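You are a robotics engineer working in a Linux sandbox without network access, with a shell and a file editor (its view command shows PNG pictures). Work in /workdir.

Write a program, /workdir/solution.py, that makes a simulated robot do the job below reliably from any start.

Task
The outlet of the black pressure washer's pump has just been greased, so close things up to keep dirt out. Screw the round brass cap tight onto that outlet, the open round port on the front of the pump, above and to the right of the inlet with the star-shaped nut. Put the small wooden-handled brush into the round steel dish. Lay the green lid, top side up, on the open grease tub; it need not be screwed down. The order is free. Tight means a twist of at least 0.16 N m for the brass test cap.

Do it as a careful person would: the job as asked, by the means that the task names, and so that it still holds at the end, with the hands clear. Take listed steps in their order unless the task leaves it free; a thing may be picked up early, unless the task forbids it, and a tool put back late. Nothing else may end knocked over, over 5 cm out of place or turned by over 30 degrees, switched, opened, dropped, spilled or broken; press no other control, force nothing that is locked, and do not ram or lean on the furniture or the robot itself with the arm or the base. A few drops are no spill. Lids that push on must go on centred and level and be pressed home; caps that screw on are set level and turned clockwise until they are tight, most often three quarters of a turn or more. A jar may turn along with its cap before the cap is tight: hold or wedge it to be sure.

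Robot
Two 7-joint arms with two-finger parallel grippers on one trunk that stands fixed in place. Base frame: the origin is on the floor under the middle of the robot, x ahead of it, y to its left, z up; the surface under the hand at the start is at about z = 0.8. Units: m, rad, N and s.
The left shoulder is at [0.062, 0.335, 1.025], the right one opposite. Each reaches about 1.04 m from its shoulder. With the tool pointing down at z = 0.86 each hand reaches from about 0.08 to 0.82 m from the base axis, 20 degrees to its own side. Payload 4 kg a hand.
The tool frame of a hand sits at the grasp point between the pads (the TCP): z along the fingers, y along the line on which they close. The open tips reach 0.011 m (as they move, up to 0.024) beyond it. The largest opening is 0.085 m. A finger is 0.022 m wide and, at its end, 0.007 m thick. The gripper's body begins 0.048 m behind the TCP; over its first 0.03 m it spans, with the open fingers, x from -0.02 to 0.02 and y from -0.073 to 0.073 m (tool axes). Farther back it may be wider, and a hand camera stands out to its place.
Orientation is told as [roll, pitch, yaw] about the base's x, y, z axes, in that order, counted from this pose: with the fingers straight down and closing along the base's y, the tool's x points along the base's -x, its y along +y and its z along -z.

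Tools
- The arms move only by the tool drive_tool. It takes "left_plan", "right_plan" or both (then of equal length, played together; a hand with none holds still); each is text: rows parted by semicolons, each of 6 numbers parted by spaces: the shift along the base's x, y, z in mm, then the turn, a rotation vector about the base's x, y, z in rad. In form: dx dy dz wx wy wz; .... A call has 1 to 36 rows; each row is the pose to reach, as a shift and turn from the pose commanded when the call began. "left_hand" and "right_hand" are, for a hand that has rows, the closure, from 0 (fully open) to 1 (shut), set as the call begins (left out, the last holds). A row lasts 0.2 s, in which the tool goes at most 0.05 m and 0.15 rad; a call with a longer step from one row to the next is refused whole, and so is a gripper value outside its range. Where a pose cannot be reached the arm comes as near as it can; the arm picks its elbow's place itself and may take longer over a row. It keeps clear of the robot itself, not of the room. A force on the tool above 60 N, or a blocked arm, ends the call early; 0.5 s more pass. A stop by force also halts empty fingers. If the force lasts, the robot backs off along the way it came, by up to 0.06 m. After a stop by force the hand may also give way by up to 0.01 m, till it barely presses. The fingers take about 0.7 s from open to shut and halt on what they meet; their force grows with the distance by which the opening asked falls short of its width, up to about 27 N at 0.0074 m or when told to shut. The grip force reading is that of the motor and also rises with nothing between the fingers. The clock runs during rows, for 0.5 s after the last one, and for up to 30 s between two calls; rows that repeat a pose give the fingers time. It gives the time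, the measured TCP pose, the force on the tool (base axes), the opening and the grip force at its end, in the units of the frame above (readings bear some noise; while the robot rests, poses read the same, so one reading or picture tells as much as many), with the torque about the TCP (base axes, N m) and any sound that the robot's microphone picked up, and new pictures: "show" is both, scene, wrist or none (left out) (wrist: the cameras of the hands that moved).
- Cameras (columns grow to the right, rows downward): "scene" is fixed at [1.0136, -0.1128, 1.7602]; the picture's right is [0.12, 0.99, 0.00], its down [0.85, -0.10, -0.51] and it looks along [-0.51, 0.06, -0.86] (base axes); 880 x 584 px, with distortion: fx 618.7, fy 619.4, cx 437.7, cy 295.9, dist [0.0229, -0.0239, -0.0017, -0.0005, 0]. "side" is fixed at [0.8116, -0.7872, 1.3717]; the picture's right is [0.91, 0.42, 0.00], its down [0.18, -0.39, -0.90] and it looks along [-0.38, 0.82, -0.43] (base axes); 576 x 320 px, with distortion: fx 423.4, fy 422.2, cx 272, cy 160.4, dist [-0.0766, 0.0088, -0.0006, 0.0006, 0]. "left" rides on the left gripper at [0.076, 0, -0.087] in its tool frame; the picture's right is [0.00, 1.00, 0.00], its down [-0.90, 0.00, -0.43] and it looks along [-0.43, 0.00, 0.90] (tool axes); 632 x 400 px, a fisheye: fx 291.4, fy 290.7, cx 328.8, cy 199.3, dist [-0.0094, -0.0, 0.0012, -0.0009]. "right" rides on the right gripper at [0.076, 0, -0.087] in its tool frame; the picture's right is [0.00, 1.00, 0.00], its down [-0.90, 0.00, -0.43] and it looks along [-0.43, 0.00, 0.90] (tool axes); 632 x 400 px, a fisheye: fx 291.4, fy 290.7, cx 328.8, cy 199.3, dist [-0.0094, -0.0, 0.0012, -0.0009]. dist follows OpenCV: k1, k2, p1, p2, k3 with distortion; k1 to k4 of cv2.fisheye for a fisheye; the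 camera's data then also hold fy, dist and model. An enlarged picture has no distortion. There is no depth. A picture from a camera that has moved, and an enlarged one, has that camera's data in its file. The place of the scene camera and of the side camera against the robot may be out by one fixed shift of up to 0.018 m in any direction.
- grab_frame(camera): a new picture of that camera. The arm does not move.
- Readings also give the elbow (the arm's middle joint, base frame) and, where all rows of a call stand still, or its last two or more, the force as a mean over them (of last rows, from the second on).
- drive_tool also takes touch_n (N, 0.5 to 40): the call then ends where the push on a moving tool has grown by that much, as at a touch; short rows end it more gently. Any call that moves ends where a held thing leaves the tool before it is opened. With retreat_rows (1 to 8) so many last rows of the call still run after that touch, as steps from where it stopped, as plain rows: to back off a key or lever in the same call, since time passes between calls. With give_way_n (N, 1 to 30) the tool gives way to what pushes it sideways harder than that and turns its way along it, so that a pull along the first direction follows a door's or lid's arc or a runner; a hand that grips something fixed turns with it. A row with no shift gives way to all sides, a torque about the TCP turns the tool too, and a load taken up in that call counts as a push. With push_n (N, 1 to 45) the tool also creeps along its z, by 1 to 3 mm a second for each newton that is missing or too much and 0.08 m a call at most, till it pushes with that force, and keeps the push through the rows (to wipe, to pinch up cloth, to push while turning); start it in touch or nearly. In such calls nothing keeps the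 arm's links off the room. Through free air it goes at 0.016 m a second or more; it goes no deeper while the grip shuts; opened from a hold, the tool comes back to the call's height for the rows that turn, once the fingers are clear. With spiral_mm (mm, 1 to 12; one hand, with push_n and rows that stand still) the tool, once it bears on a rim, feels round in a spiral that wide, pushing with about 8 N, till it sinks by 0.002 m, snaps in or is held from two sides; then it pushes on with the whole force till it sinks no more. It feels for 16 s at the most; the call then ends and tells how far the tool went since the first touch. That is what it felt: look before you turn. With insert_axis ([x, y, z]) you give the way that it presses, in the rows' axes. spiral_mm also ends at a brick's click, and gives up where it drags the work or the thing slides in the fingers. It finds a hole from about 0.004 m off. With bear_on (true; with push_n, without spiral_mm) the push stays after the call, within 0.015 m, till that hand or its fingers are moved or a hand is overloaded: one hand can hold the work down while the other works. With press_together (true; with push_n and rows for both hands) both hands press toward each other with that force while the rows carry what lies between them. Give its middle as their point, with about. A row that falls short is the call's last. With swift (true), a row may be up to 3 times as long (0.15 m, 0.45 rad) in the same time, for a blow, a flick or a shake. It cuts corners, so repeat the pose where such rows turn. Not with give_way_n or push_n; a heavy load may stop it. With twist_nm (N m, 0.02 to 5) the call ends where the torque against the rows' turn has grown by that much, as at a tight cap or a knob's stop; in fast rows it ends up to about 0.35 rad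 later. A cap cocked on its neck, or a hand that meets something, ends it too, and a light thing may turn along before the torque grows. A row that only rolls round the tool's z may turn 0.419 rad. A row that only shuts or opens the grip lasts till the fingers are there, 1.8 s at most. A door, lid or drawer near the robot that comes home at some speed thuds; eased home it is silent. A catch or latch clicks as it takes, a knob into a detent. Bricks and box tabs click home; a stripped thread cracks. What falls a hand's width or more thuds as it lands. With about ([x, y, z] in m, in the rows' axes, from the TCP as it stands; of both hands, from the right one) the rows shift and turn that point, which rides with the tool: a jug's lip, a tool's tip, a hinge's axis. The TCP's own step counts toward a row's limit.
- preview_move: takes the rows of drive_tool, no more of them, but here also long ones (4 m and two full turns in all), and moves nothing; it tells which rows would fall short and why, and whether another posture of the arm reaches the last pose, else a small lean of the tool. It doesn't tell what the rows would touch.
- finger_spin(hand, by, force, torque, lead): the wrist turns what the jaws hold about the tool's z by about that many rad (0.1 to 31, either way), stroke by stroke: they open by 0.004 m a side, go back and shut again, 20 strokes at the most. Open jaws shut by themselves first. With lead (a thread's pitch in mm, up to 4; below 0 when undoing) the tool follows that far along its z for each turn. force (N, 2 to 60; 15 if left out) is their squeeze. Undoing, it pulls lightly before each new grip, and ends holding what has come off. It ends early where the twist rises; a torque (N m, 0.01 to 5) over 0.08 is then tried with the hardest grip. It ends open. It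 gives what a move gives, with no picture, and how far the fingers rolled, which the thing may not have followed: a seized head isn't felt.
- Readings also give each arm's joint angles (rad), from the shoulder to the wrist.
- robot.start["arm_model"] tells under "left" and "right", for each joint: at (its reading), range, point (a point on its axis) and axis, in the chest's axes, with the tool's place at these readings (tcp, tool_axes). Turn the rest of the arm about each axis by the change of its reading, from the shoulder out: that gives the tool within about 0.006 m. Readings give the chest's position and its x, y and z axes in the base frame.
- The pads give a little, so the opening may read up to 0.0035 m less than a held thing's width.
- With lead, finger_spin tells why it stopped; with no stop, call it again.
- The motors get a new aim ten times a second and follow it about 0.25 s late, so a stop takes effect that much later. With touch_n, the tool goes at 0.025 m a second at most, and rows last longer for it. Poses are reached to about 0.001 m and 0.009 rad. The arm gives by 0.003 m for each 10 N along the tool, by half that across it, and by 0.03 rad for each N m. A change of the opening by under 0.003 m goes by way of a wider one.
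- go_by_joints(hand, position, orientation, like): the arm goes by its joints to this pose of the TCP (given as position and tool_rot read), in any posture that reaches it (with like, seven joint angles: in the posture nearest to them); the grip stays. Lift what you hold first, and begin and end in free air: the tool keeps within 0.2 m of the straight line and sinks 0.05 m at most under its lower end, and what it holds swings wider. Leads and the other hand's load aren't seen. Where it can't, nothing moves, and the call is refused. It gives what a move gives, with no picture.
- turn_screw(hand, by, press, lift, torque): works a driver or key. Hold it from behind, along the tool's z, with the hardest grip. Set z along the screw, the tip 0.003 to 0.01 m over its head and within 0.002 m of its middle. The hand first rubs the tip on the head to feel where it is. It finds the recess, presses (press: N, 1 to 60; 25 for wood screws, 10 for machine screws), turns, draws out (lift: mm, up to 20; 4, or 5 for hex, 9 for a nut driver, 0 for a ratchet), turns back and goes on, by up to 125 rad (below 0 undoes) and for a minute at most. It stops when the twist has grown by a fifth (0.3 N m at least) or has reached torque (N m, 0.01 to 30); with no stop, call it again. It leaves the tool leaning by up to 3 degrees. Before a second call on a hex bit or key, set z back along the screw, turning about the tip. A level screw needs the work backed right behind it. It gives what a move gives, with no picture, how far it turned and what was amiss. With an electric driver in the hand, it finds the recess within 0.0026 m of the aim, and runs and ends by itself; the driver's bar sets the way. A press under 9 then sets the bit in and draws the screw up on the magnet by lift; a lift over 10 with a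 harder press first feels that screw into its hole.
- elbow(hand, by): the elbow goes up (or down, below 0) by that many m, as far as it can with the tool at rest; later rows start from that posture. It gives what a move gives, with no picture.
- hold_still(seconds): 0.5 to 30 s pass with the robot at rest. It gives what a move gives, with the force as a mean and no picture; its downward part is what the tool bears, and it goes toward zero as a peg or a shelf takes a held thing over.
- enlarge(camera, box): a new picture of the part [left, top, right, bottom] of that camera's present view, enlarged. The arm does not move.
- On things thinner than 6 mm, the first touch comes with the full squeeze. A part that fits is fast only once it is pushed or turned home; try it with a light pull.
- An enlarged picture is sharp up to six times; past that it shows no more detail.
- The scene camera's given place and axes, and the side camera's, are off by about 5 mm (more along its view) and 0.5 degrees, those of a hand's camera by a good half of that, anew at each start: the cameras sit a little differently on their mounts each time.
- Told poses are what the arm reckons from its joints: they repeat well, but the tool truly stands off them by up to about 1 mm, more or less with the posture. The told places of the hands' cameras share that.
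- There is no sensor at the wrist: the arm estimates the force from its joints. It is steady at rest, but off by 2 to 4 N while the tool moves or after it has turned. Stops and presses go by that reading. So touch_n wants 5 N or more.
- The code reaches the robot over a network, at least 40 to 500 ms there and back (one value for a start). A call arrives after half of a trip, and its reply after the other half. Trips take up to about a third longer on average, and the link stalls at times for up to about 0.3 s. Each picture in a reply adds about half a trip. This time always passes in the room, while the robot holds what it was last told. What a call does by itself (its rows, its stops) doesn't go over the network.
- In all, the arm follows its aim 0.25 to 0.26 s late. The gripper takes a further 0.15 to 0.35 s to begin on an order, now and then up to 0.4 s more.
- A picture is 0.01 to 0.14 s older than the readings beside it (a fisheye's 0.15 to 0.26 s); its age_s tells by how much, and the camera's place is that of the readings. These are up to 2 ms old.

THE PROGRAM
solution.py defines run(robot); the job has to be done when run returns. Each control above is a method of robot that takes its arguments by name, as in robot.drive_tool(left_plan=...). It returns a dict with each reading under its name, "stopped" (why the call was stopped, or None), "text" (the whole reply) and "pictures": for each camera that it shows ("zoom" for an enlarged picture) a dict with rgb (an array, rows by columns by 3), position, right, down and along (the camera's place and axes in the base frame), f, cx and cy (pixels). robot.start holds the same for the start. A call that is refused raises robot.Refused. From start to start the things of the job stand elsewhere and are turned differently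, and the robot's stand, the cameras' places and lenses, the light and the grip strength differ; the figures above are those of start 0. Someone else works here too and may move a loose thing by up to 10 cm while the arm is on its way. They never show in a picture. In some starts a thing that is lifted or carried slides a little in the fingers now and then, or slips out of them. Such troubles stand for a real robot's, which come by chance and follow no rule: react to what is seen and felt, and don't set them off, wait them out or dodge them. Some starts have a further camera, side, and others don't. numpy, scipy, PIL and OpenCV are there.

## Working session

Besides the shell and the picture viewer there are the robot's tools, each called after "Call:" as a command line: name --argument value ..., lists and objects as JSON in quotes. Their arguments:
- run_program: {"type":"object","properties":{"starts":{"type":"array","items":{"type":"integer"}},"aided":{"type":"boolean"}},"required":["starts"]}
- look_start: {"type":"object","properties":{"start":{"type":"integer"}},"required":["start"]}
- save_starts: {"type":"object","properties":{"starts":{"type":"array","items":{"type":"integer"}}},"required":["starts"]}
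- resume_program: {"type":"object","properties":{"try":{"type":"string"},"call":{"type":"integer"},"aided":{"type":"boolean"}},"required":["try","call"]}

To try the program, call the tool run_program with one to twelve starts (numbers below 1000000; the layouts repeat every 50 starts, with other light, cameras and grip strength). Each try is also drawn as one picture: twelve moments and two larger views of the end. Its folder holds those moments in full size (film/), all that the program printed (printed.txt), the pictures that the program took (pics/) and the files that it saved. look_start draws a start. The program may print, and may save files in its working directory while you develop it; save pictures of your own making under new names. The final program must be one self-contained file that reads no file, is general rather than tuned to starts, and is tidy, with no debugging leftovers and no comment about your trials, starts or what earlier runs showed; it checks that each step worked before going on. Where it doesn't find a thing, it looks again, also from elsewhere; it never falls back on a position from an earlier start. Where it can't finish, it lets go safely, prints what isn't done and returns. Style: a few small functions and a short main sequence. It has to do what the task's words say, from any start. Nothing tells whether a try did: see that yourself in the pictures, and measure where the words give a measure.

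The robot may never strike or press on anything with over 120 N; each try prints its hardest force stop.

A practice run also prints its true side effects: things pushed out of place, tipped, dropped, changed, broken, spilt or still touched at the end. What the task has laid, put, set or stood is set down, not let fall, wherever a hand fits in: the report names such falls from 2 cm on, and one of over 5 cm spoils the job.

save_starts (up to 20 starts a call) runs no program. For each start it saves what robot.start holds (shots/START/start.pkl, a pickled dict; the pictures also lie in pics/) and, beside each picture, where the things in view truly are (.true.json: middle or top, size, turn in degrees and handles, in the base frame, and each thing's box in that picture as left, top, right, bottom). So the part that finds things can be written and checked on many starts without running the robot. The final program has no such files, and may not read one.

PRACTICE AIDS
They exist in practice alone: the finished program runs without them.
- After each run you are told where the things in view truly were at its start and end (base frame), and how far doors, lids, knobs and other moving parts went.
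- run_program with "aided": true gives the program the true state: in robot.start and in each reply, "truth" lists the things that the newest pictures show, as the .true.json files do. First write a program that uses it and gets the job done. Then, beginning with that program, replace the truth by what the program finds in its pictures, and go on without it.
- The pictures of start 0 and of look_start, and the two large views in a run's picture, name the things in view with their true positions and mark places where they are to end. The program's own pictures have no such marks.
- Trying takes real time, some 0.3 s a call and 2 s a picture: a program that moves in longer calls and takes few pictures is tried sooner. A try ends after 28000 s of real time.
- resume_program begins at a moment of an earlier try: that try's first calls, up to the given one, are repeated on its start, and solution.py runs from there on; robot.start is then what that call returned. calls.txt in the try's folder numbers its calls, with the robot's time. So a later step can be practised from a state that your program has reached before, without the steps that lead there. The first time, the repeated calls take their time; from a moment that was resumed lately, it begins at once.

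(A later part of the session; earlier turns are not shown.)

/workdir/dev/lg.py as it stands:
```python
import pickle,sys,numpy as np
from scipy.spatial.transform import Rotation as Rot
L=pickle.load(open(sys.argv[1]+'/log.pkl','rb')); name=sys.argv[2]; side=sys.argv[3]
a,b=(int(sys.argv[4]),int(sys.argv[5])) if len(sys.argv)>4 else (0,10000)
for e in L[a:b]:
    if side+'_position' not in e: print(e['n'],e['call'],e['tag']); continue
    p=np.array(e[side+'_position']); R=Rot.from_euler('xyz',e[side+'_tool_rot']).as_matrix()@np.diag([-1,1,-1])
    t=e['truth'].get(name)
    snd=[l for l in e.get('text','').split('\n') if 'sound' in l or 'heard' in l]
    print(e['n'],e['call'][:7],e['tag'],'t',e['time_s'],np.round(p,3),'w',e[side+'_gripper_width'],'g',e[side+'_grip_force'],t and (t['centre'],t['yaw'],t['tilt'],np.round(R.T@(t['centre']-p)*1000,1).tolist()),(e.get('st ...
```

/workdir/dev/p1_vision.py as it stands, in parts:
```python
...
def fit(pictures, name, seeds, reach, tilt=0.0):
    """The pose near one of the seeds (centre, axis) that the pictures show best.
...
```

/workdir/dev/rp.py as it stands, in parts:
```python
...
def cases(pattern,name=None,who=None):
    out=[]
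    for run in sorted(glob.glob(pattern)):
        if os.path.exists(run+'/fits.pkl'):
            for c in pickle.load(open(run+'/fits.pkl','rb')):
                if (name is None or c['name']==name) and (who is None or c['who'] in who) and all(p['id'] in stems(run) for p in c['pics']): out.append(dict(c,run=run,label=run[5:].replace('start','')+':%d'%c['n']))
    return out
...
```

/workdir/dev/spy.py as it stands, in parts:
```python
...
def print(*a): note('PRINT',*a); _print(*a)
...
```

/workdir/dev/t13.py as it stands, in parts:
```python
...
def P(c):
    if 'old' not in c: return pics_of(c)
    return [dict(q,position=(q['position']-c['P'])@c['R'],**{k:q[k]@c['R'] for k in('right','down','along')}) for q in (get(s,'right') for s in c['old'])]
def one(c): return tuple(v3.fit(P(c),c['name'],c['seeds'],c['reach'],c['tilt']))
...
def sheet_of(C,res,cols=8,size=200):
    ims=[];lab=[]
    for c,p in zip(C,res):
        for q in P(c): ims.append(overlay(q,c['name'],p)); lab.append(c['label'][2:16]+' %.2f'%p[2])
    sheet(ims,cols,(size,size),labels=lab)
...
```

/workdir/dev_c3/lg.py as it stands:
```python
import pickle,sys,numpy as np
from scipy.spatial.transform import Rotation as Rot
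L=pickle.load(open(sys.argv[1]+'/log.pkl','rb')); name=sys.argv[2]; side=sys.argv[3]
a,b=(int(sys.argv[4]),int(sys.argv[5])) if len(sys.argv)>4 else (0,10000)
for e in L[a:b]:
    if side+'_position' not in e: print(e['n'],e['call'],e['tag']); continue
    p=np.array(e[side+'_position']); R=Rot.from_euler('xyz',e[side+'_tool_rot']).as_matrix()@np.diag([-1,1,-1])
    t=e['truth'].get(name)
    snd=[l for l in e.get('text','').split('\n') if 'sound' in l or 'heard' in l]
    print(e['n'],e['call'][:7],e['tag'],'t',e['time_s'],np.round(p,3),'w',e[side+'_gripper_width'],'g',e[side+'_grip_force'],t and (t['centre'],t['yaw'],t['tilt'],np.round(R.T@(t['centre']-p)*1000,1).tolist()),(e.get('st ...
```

```bash
cd /workdir/dev && python - <<'E'
from t13 import *
C=[c for c in cases('runs/019*7','lid',['find']) if c['n'] in(38,)]
c=C[0]; print(c['pose'],c['seeds'][0],c['truth'])
res=[one(c)]; q=v3.fit(P(c),'lid',[(c['truth'],Z)],.003,.02); print(res,q)
sheet_of(C+C,res+[q],4,400)
E
grep -n "" ../runs/019_start7/notes.txt | sed -n 8,22p | cut -c1-150
```

```text
(array([0.51142975, 0.28739906, 0.80631193]), array([-0.00816279, -0.00469666,  0.99995565]), np.float32(0.78324103)) (array([0.54648971, 0.2364687 , 0.8055    ]), array([0., 0., 1.])) [0.511 0.289 0.805]
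[(array([0.5122031 , 0.2864687 , 0.80332264]), array([ 0.13023225, -0.18776133,  0.97354263]), np.float32(0.6452782))] Pose(centre=array([0.51121936, 0.28760109, 0.80616242]), axis=array([-0.00660335, -0.00098503,  0.99997771]), score=np.float32(0.8231741))
8: 28 fit find lid 0.75 [0.5465, 0.2365, 0.8054] tilt 0.2 | err [0.5, -1.5, 0.4] true tilt 0
9: 31 fit pick lid 0.01 [0.5512, 0.2286, 0.8085] tilt 0.2 | err [40.2, -60.4, 3.5] true tilt 0
10: 31 PRINT cover_tub: the lid has been moved
11: 38 fit find lid 0.78 [0.5114, 0.2874, 0.8063] tilt 0.5 | err [0.4, -1.6, 1.3] true tilt 0
12: 41 fit pick lid 0.81 [0.5114, 0.288, 0.8054] tilt 0.5 | err [0.4, -1.0, 0.4] true tilt 0
13: 46 fit measure_below tub 0.94 [0.3822, 0.0712, 0.8408] tilt 0.0 | err [0.2, -1.8, 0.8] true tilt 0
14: 47 fit look_at_load lid 0.78 [0.3836, 0.1446, 0.8717] tilt 0.3 | err [0.6, -1.4, -0.3] true tilt 0
15: 49 stop cover_tub/put/lower/feel: stopped in row 10 (left hand): the force on the tool changed by as much as was asked; the commanded pose now l
16: 50 stop cover_tub/put/lower/feel: stopped in row 3 (left hand): the force on the tool changed by as much as was asked; the commanded pose now li
17: 57 fit find lid 0.72 [0.3824, 0.0701, 0.8417] tilt 6.6 | err [0.4, -1.9, -0.3] true tilt 7
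18: 60 fit pick lid 0.83 [0.3831, 0.0705, 0.8423] tilt 6.6 | err [1.1, -1.5, 0.3] true tilt 7
19: 68 stop cover_tub/fetch/set_down/put/lower/feel: stopped in row 32 (left hand): the force on the tool changed by as much as was asked; the command
20: 75 fit find lid 0.81 [0.6086, -0.0611, 0.8052] tilt 0.8 | err [-0.4, -1.1, 0.2] true tilt 0
21: 78 fit pick lid 0.85 [0.6089, -0.061, 0.8058] tilt 0.8 | err [-0.1, -1.0, 0.8] true tilt 0
22: 83 fit measure_below tub 0.88 [0.3822, 0.0695, 0.8411] tilt 0.0 | err [0.2, -1.5, 1.1] true tilt 0
```

View /workdir/view/a.png

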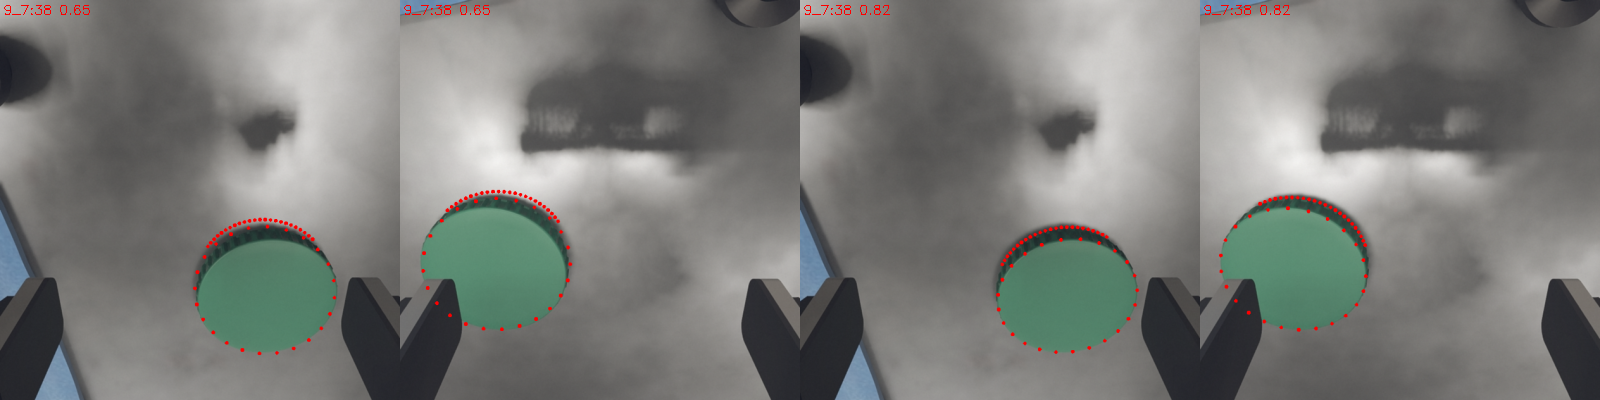

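```bash
cd /workdir && python dev/lg.py runs/019_start7 lid left 44 66 | grep -v enlarge | cut -c1-180; python dev/lg.py runs/019_start7 tub left 44 54 | grep -v enlarge| cut -c1-180; grep -n "" runs/019_start7/notes.txt | sed -n 23,34p | cut -c1-150;  grep "cover_tub\|lid\|tub" runs/019_start33/notes.txt | head -20| cut -c1-150
```

```text
44 drive_t cover_tub/fetch/pick/move t 145.3 [0.511 0.287 0.885] w 0.0711 g 30.0 ([0.509, 0.288, 0.872], 0.0, 0, [-1.8, 1.0, 13.4]) 
45 drive_t cover_tub/measure_below/travel/skirt/move t 148.2 [0.384 0.144 0.885] w 0.0711 g 29.6 ([0.383, 0.146, 0.872], -30.0, 0, [-2.4, 0.8, 13.0]) 
48 drive_t cover_tub/put/travel/skirt/move t 153.0 [0.382 0.07  0.872] w 0.0711 g 30.2 ([0.382, 0.072, 0.858], -30.0, 0, [-2.3, 0.2, 13.5]) 
49 drive_t cover_tub/put/lower/feel t 156.0 [0.384 0.07  0.858] w 0.0711 g 29.9 ([0.383, 0.072, 0.845], -30.0, 0, [-1.9, 0.5, 13.4]) stopped in row 10 (left hand): the force on the
50 drive_t cover_tub/put/lower/feel t 157.6 [0.383 0.07  0.858] w 0.0711 g 29.3 ([0.383, 0.072, 0.845], -30.0, 0, [-2.3, 0.4, 13.4]) stopped in row 3 (left hand): the force on the 
51 drive_t cover_tub/put/release/set_fingers t 159.6 [0.384 0.069 0.858] w 0.0853 g 0.0 ([0.382, 0.072, 0.842], -30.0, 7, [-2.6, 1.5, 16.4]) 
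52 drive_t cover_tub/put/release/set_fingers t 161.2 [0.384 0.069 0.858] w 0.0853 g 0.0 ([0.382, 0.072, 0.842], -30.0, 7, [-2.6, 1.5, 16.4]) 
53 drive_t cover_tub/put/move t 163.2 [0.383 0.07  0.918] w 0.0853 g 0.1 ([0.382, 0.072, 0.842], -30.0, 7, [-2.1, 1.1, 76.4]) 
54 drive_t cover_tub/find/close_ups/travel/skirt/move t 165.6 [0.383 0.071 0.89 ] w 0.0853 g 0.0 ([0.382, 0.072, 0.842], -30.0, 7, [-0.7, 1.2, 47.8]) 
56 drive_t cover_tub/find/close_ups/travel/skirt/move t 170.5 [0.384 0.071 0.89 ] w 0.0853 g 0.1 ([0.382, 0.072, 0.842], -30.0, 7, [-2.1, -0.5, 48.5]) 
58 drive_t cover_tub/fetch/pick/travel/skirt/move t 178.5 [0.388 0.072 0.892] w 0.0853 g 0.1 ([0.382, 0.072, 0.842], -30.0, 7, [-18.5, 1.8, 47.1]) 
59 drive_t cover_tub/fetch/pick/feel t 183.9 [0.388 0.071 0.853] w 0.0853 g 0.0 ([0.382, 0.072, 0.842], -30.0, 7, [-0.4, 2.3, 12.3]) 
61 drive_t cover_tub/fetch/pick/set_fingers t 187.8 [0.388 0.071 0.853] w 0.0717 g 29.7 ([0.382, 0.071, 0.842], -29.0, 6, [-0.2, 1.3, 12.4]) 
62 drive_t cover_tub/fetch/pick/set_fingers t 189.3 [0.388 0.071 0.853] w 0.0717 g 29.5 ([0.382, 0.071, 0.842], -29.0, 6, [-0.2, 1.3, 12.4]) 
63 drive_t cover_tub/fetch/pick/move t 191.2 [0.389 0.072 0.893] w 0.0717 g 29.6 ([0.383, 0.071, 0.882], -29.0, 6, [-0.3, 0.9, 12.1]) 
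64 grab_frame cover_tub/fetch/set_down/clear_spot/fixed_views
65 grab_frame cover_tub/fetch/set_down/clear_spot/fixed_views
44 drive_t cover_tub/fetch/pick/move t 145.3 [0.511 0.287 0.885] w 0.0711 g 30.0 ([0.382, 0.073, 0.82], 82.0, 0, [119.6, 219.5, 64.1]) 
45 drive_t cover_tub/measure_below/travel/skirt/move t 148.2 [0.384 0.144 0.885] w 0.0711 g 29.6 ([0.382, 0.073, 0.82], 82.0, 0, [70.5, 1.7, 65.1]) 
48 drive_t cover_tub/put/travel/skirt/move t 153.0 [0.382 0.07  0.872] w 0.0711 g 30.2 ([0.382, 0.073, 0.82], 82.0, 0, [-3.4, 0.1, 51.5]) 
49 drive_t cover_tub/put/lower/feel t 156.0 [0.384 0.07  0.858] w 0.0711 g 29.9 ([0.382, 0.073, 0.82], 82.0, 0, [-3.0, 1.4, 38.4]) stopped in row 10 (left hand): the force on the t
50 drive_t cover_tub/put/lower/feel t 157.6 [0.383 0.07  0.858] w 0.0711 g 29.3 ([0.382, 0.073, 0.82], 82.0, 0, [-3.4, 1.3, 38.4]) stopped in row 3 (left hand): the force on the to
51 drive_t cover_tub/put/release/set_fingers t 159.6 [0.384 0.069 0.858] w 0.0853 g 0.0 ([0.382, 0.073, 0.82], 82.0, 0, [-3.5, 1.6, 38.4]) 
52 drive_t cover_tub/put/release/set_fingers t 161.2 [0.384 0.069 0.858] w 0.0853 g 0.0 ([0.382, 0.073, 0.82], 82.0, 0, [-3.5, 1.6, 38.4]) 
53 drive_t cover_tub/put/move t 163.2 [0.383 0.07  0.918] w 0.0853 g 0.1 ([0.382, 0.073, 0.82], 82.0, 0, [-3.0, 1.2, 98.4]) 
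23: 84 fit look_at_load lid 0.84 [0.4286, 0.1177, 0.8712] tilt 0.4 | err [0.6, -1.3, -0.8] true tilt 0
24: 86 stop cover_tub/put/lower/feel: stopped in row 10 (left hand): the force on the tool changed by as much as was asked; the commanded pose now l
25: 87 stop cover_tub/put/lower/feel: stopped in row 4 (left hand): the force on the tool changed by as much as was asked; the commanded pose now li
26: 94 fit find lid 0.72 [0.3818, 0.0699, 0.8388] tilt 0.8 | err [-0.2, -1.1, -0.2] true tilt 0
27:100 fit find brush 0.79 [0.6343, -0.2052, 0.8069] tilt 89.7 | err [1.3, 0.2, 3.0] true tilt 23
28:103 fit pick brush 0.74 [0.6337, -0.2049, 0.8083] tilt 89.7 | err [0.7, 0.6, 4.4] true tilt 23
29:108 fit measure_below dish 0.74 [0.4525, -0.3146, 0.8422] tilt 0.0 | err [0.5, 1.4, 0.2] true tilt 0
30:110 stop stow_brush/put/lower/feel: stopped in row 21 (right hand): the force on the tool changed by as much as was asked; the commanded pose now 
31:117 fit find brush 0.70 [0.4526, -0.3441, 0.8387] tilt 101.2 | err [0.9, 0.2, 1.7] true tilt 24
32:117 fit stow_brush dish 0.64 [0.4532, -0.3159, 0.8442] tilt 0.0 | err [1.2, 0.1, 2.2] true tilt 0
33:120 fit <genexpr> cap 0.02 [0.8556, -0.0536, 0.9901] tilt 90.0 | err [335.6, 16.4, 181.1] true tilt 0
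34:120 fit <genexpr> outlet 0.67 [0.7978, -0.0525, 0.9647] tilt 90.0 | err [-2.2, -1.0, -0.3] true tilt None
 24 fit calibrate lid 0.91 [0.4513, 0.1325, 0.8039] tilt 0.0 | err [-1.7, -1.5, -1.1] true tilt 0
 24 fit calibrate lid 0.83 [0.4548, 0.1309, 0.8039] tilt 0.0 | err [1.8, -3.1, -1.1] true tilt 0
 24 fit calibrate lid 0.88 [0.4523, 0.135, 0.8037] tilt 0.0 | err [-0.7, 1.0, -1.3] true tilt 0
 28 fit find lid 0.81 [0.4538, 0.1332, 0.8054] tilt 0.5 | err [0.8, -0.8, 0.4] true tilt 0
 31 fit pick lid 0.82 [0.4542, 0.1331, 0.8053] tilt 0.5 | err [1.2, -0.9, 0.3] true tilt 0
 36 fit measure_below tub 0.94 [0.6767, 0.1035, 0.8406] tilt 0.0 | err [0.7, -1.5, 0.6] true tilt 0
 37 fit look_at_load lid 0.81 [0.6937, 0.1782, 0.8718] tilt 0.5 | err [0.7, -0.8, -0.2] true tilt 0
 39 stop cover_tub/put/lower/feel: stopped in row 11 (left hand): the force on the tool changed by as much as was asked; the commanded pose now l
 40 stop cover_tub/put/lower/feel: stopped in row 7 (left hand): the force on the tool changed by as much as was asked; the commanded pose now li
 47 fit find lid 0.76 [0.6761, 0.104, 0.8386] tilt 0.8 | err [1.1, -1.0, -0.4] true tilt 0
499 fit find lid 0.76 [0.677, 0.1059, 0.8387] tilt 0.9 | err [1.0, -1.1, -0.3] true tilt 0
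```

```bash
cd /workdir/dev; cat p1_vision.py
```

```text
"""Lay the lid on the grease tub, put the brush into the dish and screw the cap onto the pump's outlet.

Things are found by matching models of their outlines and colours to the pictures. Each chore begins by
looking whether it is done, and begins again when a thing has been moved or has slipped.
"""
from collections import namedtuple
from contextlib import suppress

import cv2
import numpy as np
from scipy import ndimage
from scipy.spatial.transform import Rotation

X, Y, Z = np.eye(3)
BENCH = 0.80
Pose = namedtuple("Pose", "centre axis score")


def unit(v):
    return v / (np.linalg.norm(v, axis=-1, keepdims=True) + 1e-12)


def distance(a, b):
    return np.linalg.norm(a - b)


# ---- Shapes: curves of 24 points, with z along the thing's axis and x toward the camera.

def arc(radius, height=0.0, span=np.pi, middle=0.0):
    t = middle + np.linspace(-span, span, 24) * 23 / 24
    return np.c_[radius * np.cos(t), radius * np.sin(t), np.full(24, height)]


def flanks(radius, start, end, end_radius=None):
    return [np.linspace([0, side * radius, start], [0, side * (end_radius or radius), end], 24) for side in (-1, 1)]


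def silhouette(radius, half):
    return [arc(radius, half, 1.6, np.pi), arc(radius, -half, 1.3), *flanks(radius, -half, half)]


def leaning(height, degrees, ways):
    """Resting poses (height over the bench, axis) with the axis tilted in so many directions."""
    tilt = np.radians(degrees)
    return [(height, np.array([np.sin(tilt) * np.cos(a), np.sin(tilt) * np.sin(a), np.cos(tilt)]))
            for a in np.arange(ways) * 2 * np.pi / ways]


# size: scale of its details; view: half the width of a close-up; inside, outside: where its colour is and is not;
# outline: its edges; rests: how it can lie; underside: its edges seen from the other end, if it can turn over.
Shape = namedtuple("Shape", "size view colour inside outside outline rests underside", defaults=[None])
CAP_WALL = [*silhouette(0.015, 0.0082), arc(0.015, -0.0082, 1.0)]
SHAPES = dict(
    lid=Shape(0.035, 0.08, "green", [arc(0.012, 0.0055), arc(0.028, 0.0055)], [arc(0.05)],
              [arc(0.0354, 0.0055), arc(0.0354, 0.0055), arc(0.036, -0.0055, 0.9)],
              [(0.0055, Z), (0.039, Z), *leaning(0.029, 45, 8)]),
    tub=Shape(0.033, 0.065, "pale", [arc(0.02, -0.005), arc(0.0322)], [], [arc(0.033), arc(0.0313)], [(0.04, Z)]),
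    dish=Shape(0.05, 0.105, "grey", [arc(0.05, -0.03)], [], [arc(0.075), arc(0.0711), arc(0.0645, -0.03)],
               [(0.042, Z)]),
    cap=Shape(0.015, 0.05, "brass", [arc(0.008, 0.0095), *silhouette(0.012, 0.007)], silhouette(0.019, 0.0125),
              [arc(0.0132, 0.0095), arc(0.0132, 0.0095, 1.5), arc(0.0151, 0.0077, 1.5), *CAP_WALL],
              [(0.0095, Z), (0.0095, -Z), *leaning(0.015, 90, 12)],
              [arc(0.0115, 0.0095), arc(0.0115, 0.0095, 1.5), arc(0.0141, 0.0095), *CAP_WALL]),
    brush=Shape(0.02, 0.105, "wood", flanks(0.001, -0.046, 0.046),
                [*flanks(0.01, -0.04, 0.05), *flanks(0.001, 0.052, 0.07)],
                [*flanks(0.0028, -0.047, -0.03, 0.0041), *flanks(0.0041, -0.03, 0.03),
                 *flanks(0.004, 0.03, 0.049, 0.0034), *flanks(0.0036, 0.051, 0.073), *flanks(0.004, 0.075, 0.088),
                 arc(0.0036, 0.0494, 1.0), arc(0.0036, 0.0737, 1.0)],
                [*leaning(0.0045, 90, 40), *leaning(0.033, 90, 40)]),
    gauge=Shape(0.022, 0.06, "pale", [arc(0.009), arc(0.016)], [], [arc(0.0217)],
                [(height, -X) for height in (0.232, 0.224, 0.228, 0.236, 0.24)]),
    outlet=Shape(0.011, 0.028, "grey", [arc(0.01)], [],
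                 [arc(0.011), arc(0.011), arc(0.0087), arc(0.0115, -0.001, 2.0), arc(0.0082, -0.0006)], []),
)
SEEN = 0.25  # least agreement of a close-up with a shape


# ---- Pictures

def project(pic, points):
    view = np.array([pic["right"], pic["down"], pic["along"]])
    x, y, z = np.moveaxis(((points - pic["position"]) @ view.T).astype(np.float32), -1, 0)
    k = np.float32(pic.get("dist", np.zeros(5)))
    r = np.hypot(x, y) + 1e-9
    if pic.get("model") == "fisheye":
        t = np.arctan2(r, z)
        t2 = t * t
        scale = t * (1 + t2 * (k[0] + t2 * (k[1] + t2 * (k[2] + t2 * k[3])))) / r
    else:
        t = r / np.maximum(z, 1e-3)
        t2 = np.minimum(t * t, 1)
        scale = t * (1 + t2 * (k[0] + t2 * k[1])) / r
    return np.stack([pic["f"] * x * scale + pic["cx"], pic.get("fy", pic["f"]) * y * scale + pic["cy"]], -1)


def lookup(image, pixels):
    return cv2.remap(image, pixels.astype(np.float32), None, cv2.INTER_LINEAR)


def pixels_per_metre(pic, point):
    return pic["f"] / distance(point, pic["position"])


def white_point(rgb):
    rgb = rgb.reshape(-1, 3).astype(np.float32)
    grey = rgb[(rgb.min(1) > 40) & (rgb.max(1) < 250) & (rgb.max(1) < 1.3 * rgb.min(1))]
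    return np.median(grey / grey.mean(1, keepdims=True), 0) if len(grey) else np.ones(3)


def analysed(pic, white):
    """The picture with its colour masks and its edges (strength up to 1, direction as a doubled angle)."""
    rgb = np.minimum(pic["rgb"] / white, 255 / white.max()).astype(np.float32)
    gy, gx = np.gradient(cv2.GaussianBlur(np.sqrt(rgb + 10), (0, 0), 1.0), axis=(0, 1))
    power = (gx * gx + gy * gy).sum(-1)
    edges = np.dstack([(gx * gx - gy * gy).sum(-1), (2 * gx * gy).sum(-1)])
    r, g, b = np.moveaxis(cv2.GaussianBlur(rgb, (0, 0), 0.8), -1, 0)
    green, warm = np.minimum(g - r, 2.5 * (g - b)) / (g + 20), (r - b) / (r + b + 20)
    masks = dict(green=green > 0.06, brass=np.clip(12 * warm - 0.3, 0, 1) * (g > 0.6 * r), bore=g < 0.76 * r,
                 wood=(warm > 0.12) & (g < 0.85 * r),
                 pale=(green < 0.06) & (abs(warm) < 0.15) & (g > 70), grey=(green < 0.06) & (abs(warm) < 0.2))
    return dict(pic, edges=edges / (power + 8 * np.median(power) + 0.003)[..., None],
                **{colour: mask.astype(np.float32) for colour, mask in masks.items()})


def blurred(pic, point, blur):
    return dict(pic, edges=cv2.GaussianBlur(pic["edges"], (0, 0), max(0.6, blur * pixels_per_metre(pic, point))))


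def agreement(pic, shape, centres, axes):
    """How well a picture shows the shape's outline and colour at each of the poses, up to 1."""
    curves = np.concatenate([*shape.outline, *shape.inside, *shape.outside])
    sight = pic["position"] - centres
    if shape.underside:
        over = ((sight * axes).sum(-1) < 0)[:, None]
        curves = np.where(over[..., None], np.concatenate([*shape.underside, *shape.inside, *shape.outside]), curves)
        axes = np.where(over, -axes, axes)
    side = unit(np.cross(axes, sight))
    frames = np.stack([np.cross(side, axes), side, np.broadcast_to(axes, side.shape)], 1)
    pixels = project(pic, centres[:, None] + curves @ frames)
    outline, inside, outside = np.split(pixels, 24 * np.cumsum([len(shape.outline), len(shape.inside)]), 1)
    dx, dy = np.gradient(outline.reshape(-1, 24, 2), axis=1).reshape(len(centres), -1, 2).transpose(2, 0, 1)
    edges, steps = lookup(pic["edges"], outline), np.hypot(dx, dy) + 1e-6
    along = ((edges[..., 0] * (dy * dy - dx * dx) - edges[..., 1] * 2 * dx * dy) / steps).sum(1) / steps.sum(1)
    colour = np.minimum(1, 1.25 * lookup(pic[shape.colour], inside).mean(1))
    if shape.outside:
        colour *= 1 - lookup(pic[shape.colour], outside).mean(1)
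    if shape.underside:
        bore = lookup(pic["bore"], inside[:, :24]).mean(1)
        colour *= np.minimum(1, np.where(over[:, 0], 0.7 + bore, 1 - bore))
    return along * (0.05 + 0.95 * colour)


def fit(pictures, name, seeds, reach, tilt=0.0):
    """The pose near one of the seeds (centre, axis) that the pictures show best.

    Each seed starts a tribe of poses for differential evolution. As the blur lessens, the worst tribes drop out.
    """
    shape, rng = SHAPES[name], np.random.default_rng(0)
    spread = np.r_[np.broadcast_to(reach, 3), np.broadcast_to(tilt, 3)]
    seeds = np.resize(seeds, (max(len(seeds), 12), 1, 6))
    poses = seeds + rng.uniform(-spread, spread, (len(seeds), 12000 // len(seeds), 6))

    def rate(poses):
        poses[..., 3:] = unit(poses[..., 3:])
        return np.concatenate([np.mean([agreement(pic, shape, part[:, :3], part[:, 3:]) for pic in soft], 0)
                               for part in np.array_split(poses.reshape(-1, 6), 1 + poses.size // 3000)]
                              ).reshape(len(poses), -1)

    for blur, count in zip(shape.size / np.geomspace(12, 100, 7), (14, 14, 12, 10, 8, 5, 3)):
        soft = [blurred(pic, seeds.mean(0)[0, :3], blur) for pic in pictures]
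        scores = rate(poses)
        tribes = np.argsort(-scores.max(1))[:count, None]
        ranked = tribes, np.argsort(-scores)[tribes, np.arange(30)]
        poses, scores, seeds = poses[ranked], scores[ranked], seeds[tribes[:, 0]]
        tribes = np.arange(len(tribes))[:, None]
        for _ in range(100 // count):
            a, b = poses[tribes, rng.integers(30, size=(2, *scores.shape))]
            lead = poses[tribes, np.argsort(-scores)[tribes, rng.integers(5, size=scores.shape)]]
            jitter = rng.normal(0, blur / 4, poses.shape) / np.repeat([1, shape.size], 3)
            trials = poses + rng.random((*scores.shape, 1)) * (lead - poses) + 0.7 * (a - b) + jitter
            trials = np.clip(trials, seeds - 2 * spread, seeds + 2 * spread)
            better = (new := rate(trials)) > scores
            poses[better], scores[better] = trials[better], new[better]
    best = poses.reshape(-1, 6)[scores.argmax()]
    return Pose(best[:3], best[3:], scores.max())


def resting(name, place):
    """The ways in which a thing may lie at a place on the bench, as seeds for a fit."""
    return [(np.r_[place[:2], BENCH + height], axis) for height, axis in SHAPES[name].rests]


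def bench_grid(xs, ys, step):
    x, y = np.mgrid[xs[0]:xs[1]:step, ys[0]:ys[1]:step]
    return np.dstack([x, y, np.full_like(x, BENCH)])


def likely_places(pictures, name, xs=(0.2, 0.85), ys=(-0.7, 0.7)):
    """The three places on the bench where wide pictures show the thing best, the likeliest first."""
    shape = SHAPES[name]
    step = shape.size / 7
    cells = bench_grid(xs, ys, step)
    votes, views = 0, 0.5
    for pic in pictures:
        pic, best = blurred(pic, cells.mean((0, 1)), step / 2), np.zeros(cells.shape[:2])
        coloured = cv2.dilate(pic[shape.colour], np.ones((3, 3)))
        for height, axis in shape.rests:
            centres = cells + height * Z
            pixels, ahead = project(pic, centres), (centres - pic["position"]) @ pic["along"] > 0.15
            hits = np.argwhere(ahead * lookup(coloured, pixels) > 0.5)
            for k in range(0, len(hits), 5000):
                i, j = hits[k:k + 5000].T
                best[i, j] = np.maximum(best[i, j], agreement(pic, shape, centres[i, j], axis))
        votes = votes + ndimage.maximum_filter(best, round(0.026 / step))
        views = views + ahead * lookup(np.ones_like(coloured), pixels)
    votes = ndimage.gaussian_filter(votes / views, 0.005 / step)
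    for _ in range(3):
        place = cells[np.unravel_index(votes.argmax(), votes.shape)]
        votes[np.linalg.norm(cells - place, axis=-1) < 0.05] = 0
        yield place


def clutter(pic, points, own_colour=None):
    """For a table of points, 1 where the picture shows an edge nearby, other than those of the given colour."""
    near = np.ones((1 + 2 * round(0.003 * pixels_per_metre(pic, points.mean((0, 1)))),) * 2)
    strong = np.float32(np.linalg.norm(pic["edges"], axis=-1) > 0.6)
    if own_colour:
        strong *= 1 - cv2.dilate(pic[own_colour], near)
    return 1 - lookup(1 - cv2.dilate(strong, near), project(pic, points))
```

```bash
cd /workdir/dev; cat p2_arm.py
```

```text
# ---- Arms

class Setback(Exception):
    """A step did not work out, so the chore has to begin again with a fresh look."""


# Balls (x, y, z, radius; tool frame) that enclose the knuckles, the camera, the hand and the wrist.
HULL = np.array([[0, 0.045, -0.03, 0.028], [0, -0.045, -0.03, 0.028], [0.076, 0, -0.095, 0.035],
                 [0, 0, -0.1, 0.045], [0, 0, -0.2, 0.05], [0, 0, -0.3, 0.07]])
# Boxes (least and greatest corner, from the outlet) that enclose the washer's body, its pump and its gauge.
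WASHER = np.array([[[-0.022, -0.325, -0.17], [0.16, -0.03, 0.095]], [[0, -0.03, -0.17], [0.16, 0.05, 0.095]],
                   [[0.04, 0.03, 0.02], [0.08, 0.08, 0.095]]])
GAUGE_TO_OUTLET = np.array([-0.051, -0.0535, -0.067])


def attitude(yaw, lean=0.0):
    """Tool axes: fingers down, turned by yaw, then leant about the closing line (above 0: camera side up)."""
    return Rotation.from_euler("ZY", [yaw, lean]).as_matrix() @ np.diag([-1.0, 1.0, -1.0])


FACING = attitude(0, -np.pi / 2)  # the fingers point ahead, with the camera under them
HUB = np.array([0.45, -0.08, 0.95]), attitude(-1.2)  # from here the right hand tips up to FACING without a wrist flip


class Arm:
    """One arm with its camera. p, R: the tool's place and axes; load, held: what it holds, and where in the tool."""

    def __init__(self, robot, side):
        self.robot, self.side, self.sign = robot, side, 1 if side == "left" else -1
        self.shoulder = np.add(robot.start["chest position"], robot.start["arm_model"][side]["point"][1])
        self.home = np.array([0.42, 0.44 * self.sign, 1.15])
        self.read(robot.start)
        self.lens = self.in_tool(robot.start["pictures"][side])
        self.white = white_point(self.lens["rgb"])
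        self.camera_shift = np.zeros(3)
        self.washer = self.load = self.held = self.load_width = None

    def read(self, reply):
        self.p = np.array(reply[f"{self.side}_position"])
        self.R = Rotation.from_euler("xyz", reply[f"{self.side}_tool_rot"]).as_matrix() @ attitude(0)
        self.yaw = np.arctan2(-self.R[0, 1], self.R[1, 1])
        self.width, self.squeeze = reply[f"{self.side}_gripper_width"], reply[f"{self.side}_grip_force"]
        self.wrist, self.elbow = reply[f"{self.side}_joint angles"][6], reply[f"{self.side}_elbow"]
        return reply.get("stopped")

    def in_tool(self, pic):
        """The picture with its camera's place told in the tool's frame."""
        axes = {key: pic[key] @ self.R for key in ("right", "down", "along")}
        return dict(pic, position=(pic["position"] - self.p) @ self.R, **axes)

    def bearing(self, p):
        return np.arctan2(p[1] - self.shoulder[1], p[0] - self.shoulder[0])

    def twist(self, p, R):
        """How far the wrist has to turn from its stop, where the camera is on the shoulder's side of the hand."""
        return self.sign * (np.arctan2(-R[0, 1], R[1, 1]) - self.bearing(p)) % (2 * np.pi)

    def clearance(self, p, R):
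        if self.washer is None:
            return np.inf
        balls = (p + HULL[:, :3] @ R.T)[:, None]
        gaps = np.linalg.norm(balls - np.clip(balls, self.washer[:, 0], self.washer[:, 1]), axis=-1)
        return (gaps.min(1) - HULL[:, 3]).min()

    def strain(self, p, R):
        """The cost of a tool pose; infinite if it is out of reach or touches the washer."""
        twist, gap = self.twist(p, R), self.clearance(p, R)
        if gap < 0 or not 0.35 < twist < 4.5 or not 0.27 < distance(p - 0.31 * R[:, 2], self.shoulder) < 0.725:
            return np.inf
        return 0.04 * (twist - 1.8) ** 2 + 2 * (1 + R[2, 2]) + 30 * max(0.0, 0.035 - gap)

    def way(self, p, R):
        """The shift and the turn to a pose; the turn goes the way round that keeps the wrist off its stop."""
        turn = Rotation.from_matrix(R @ self.R.T).as_rotvec()
        roll = turn @ self.R[:, 2]
        if abs(roll) > 1.5 and not -2.4 < self.wrist + self.sign * (roll + self.bearing(p) - self.bearing(self.p)) < 3.9:
            turn -= 2 * np.pi * unit(turn)
        return p - self.p, turn

    def drive(self, shift=0 * Z, turn=0 * Z, step=0.03, closure=None, **options):
        """Shift and turn evenly, then settle. Gives the reason if the move was stopped."""
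        n = min(34, 1 + int(max(np.linalg.norm(shift) / step, np.linalg.norm(turn) / 0.13)))
        rows = np.outer(np.minimum(np.arange(1, n + 3) / n, 1), np.r_[1000 * shift, turn])
        options[f"{self.side}_plan"] = "; ".join(" ".join(f"{v:.4f}" for v in row) for row in rows)
        if closure is not None:
            options[f"{self.side}_hand"] = closure
        stopped = self.read(self.robot.drive_tool(**options))
        if self.load and (self.width < self.load_width / 2 or self.squeeze < 4 or "left the tool" in str(stopped)):
            name, self.load = self.load, None
            raise Setback(f"the {name} slipped out of the fingers")
        return stopped

    def move(self, p, R=None, **options):
        """Go straight to a pose through free air."""
        R = self.R if R is None else R
        stopped = self.drive(*self.way(p, R), **options)
        if stopped or distance(self.p, p) > 0.006 or distance(self.R, R) > 0.08:
            raise Setback(f"the {self.side} hand did not get to {p.round(3)}: {stopped or 'out of reach'}")

    def travel(self, p, R, **options):
        """Go to a pose, by way of the hub if the hand has to tip up or down."""
        if self.R[0, 2] > 0.9 > R[0, 2]:
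            self.move(self.p - 0.05 * X, FACING)
        if (self.R[0, 2] > 0.9) != (R[0, 2] > 0.9):
            self.skirt(*HUB)
        self.skirt(p, R, **options)
        self.lift_elbow()

    def lift_elbow(self):
        if self.elbow[2] < 1.18:
            self.read(self.robot.elbow(hand=self.side, by=0.3))

    def skirt(self, p, R, **options):
        """Go to a pose, drawing back from the washer where the straight way would pass too close to it."""
        shift, turn = self.way(p, R)
        gaps = [self.clearance(self.p + t * shift, Rotation.from_rotvec(t * turn).as_matrix() @ self.R)
                for t in np.linspace(0, 1, 30)]
        if min(gaps) < min(0.03, gaps[0], gaps[-1]) - 0.005:
            clear = [self.washer[0, 0, 0] - 0.14, np.inf, np.inf]
            self.move(np.minimum(self.p, clear))
            self.move(np.minimum(p, clear), R)
        self.move(p, R, **options)

    def feel(self, p, force=6):
        """Go slowly toward p. True if something was touched on the way."""
        return bool(self.drive(p - self.p, step=0.002, touch_n=force))

    def lower(self, p):
        """Lower the load until it bears on something, which is expected at p. True if it does."""
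        for _ in range(3):
            before = self.p[2]
            if not self.feel(p - 0.012 * Z):
                return False
            if self.p[2] < p[2] + 0.004 or self.p[2] > before - 0.002:
                break
        return True

    def set_fingers(self, closure):
        for _ in range(2):
            self.drive(closure=closure)

    def park(self):
        """Go up and aside, into a posture with room on all joints."""
        if distance(self.p, self.home) < 0.01:
            return
        with suppress(Setback):
            self.travel(self.home, attitude(self.sign))
        with suppress(self.robot.Refused):
            if self.p[2] > 1.1 and self.p[0] < 0.5:
                self.read(self.robot.go_by_joints(hand=self.side, position=self.home.tolist(),
                                                  orientation=[0, 0, self.sign], like=[0, 0.3, 0, 1.3, 0, 1.55, 2.1]))

    def look(self, point=None, half=None):
        """The camera's whole picture, or a close-up of what lies within half of a point."""
        if point is None:
            pic = self.robot.grab_frame(camera=self.side)["pictures"][self.side]
        else:
            local = (point - self.p) @ self.R + self.camera_shift
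            middle, radius = project(self.lens, local), half * pixels_per_metre(self.lens, local)
            box = np.clip([middle - radius, middle + radius], 0, self.lens["rgb"].shape[1::-1])
            pic = self.robot.enlarge(camera=self.side, box=box.astype(int).ravel().tolist())["pictures"]["zoom"]
        return analysed(dict(pic, position=pic["position"] - self.R @ self.camera_shift), self.white)
```

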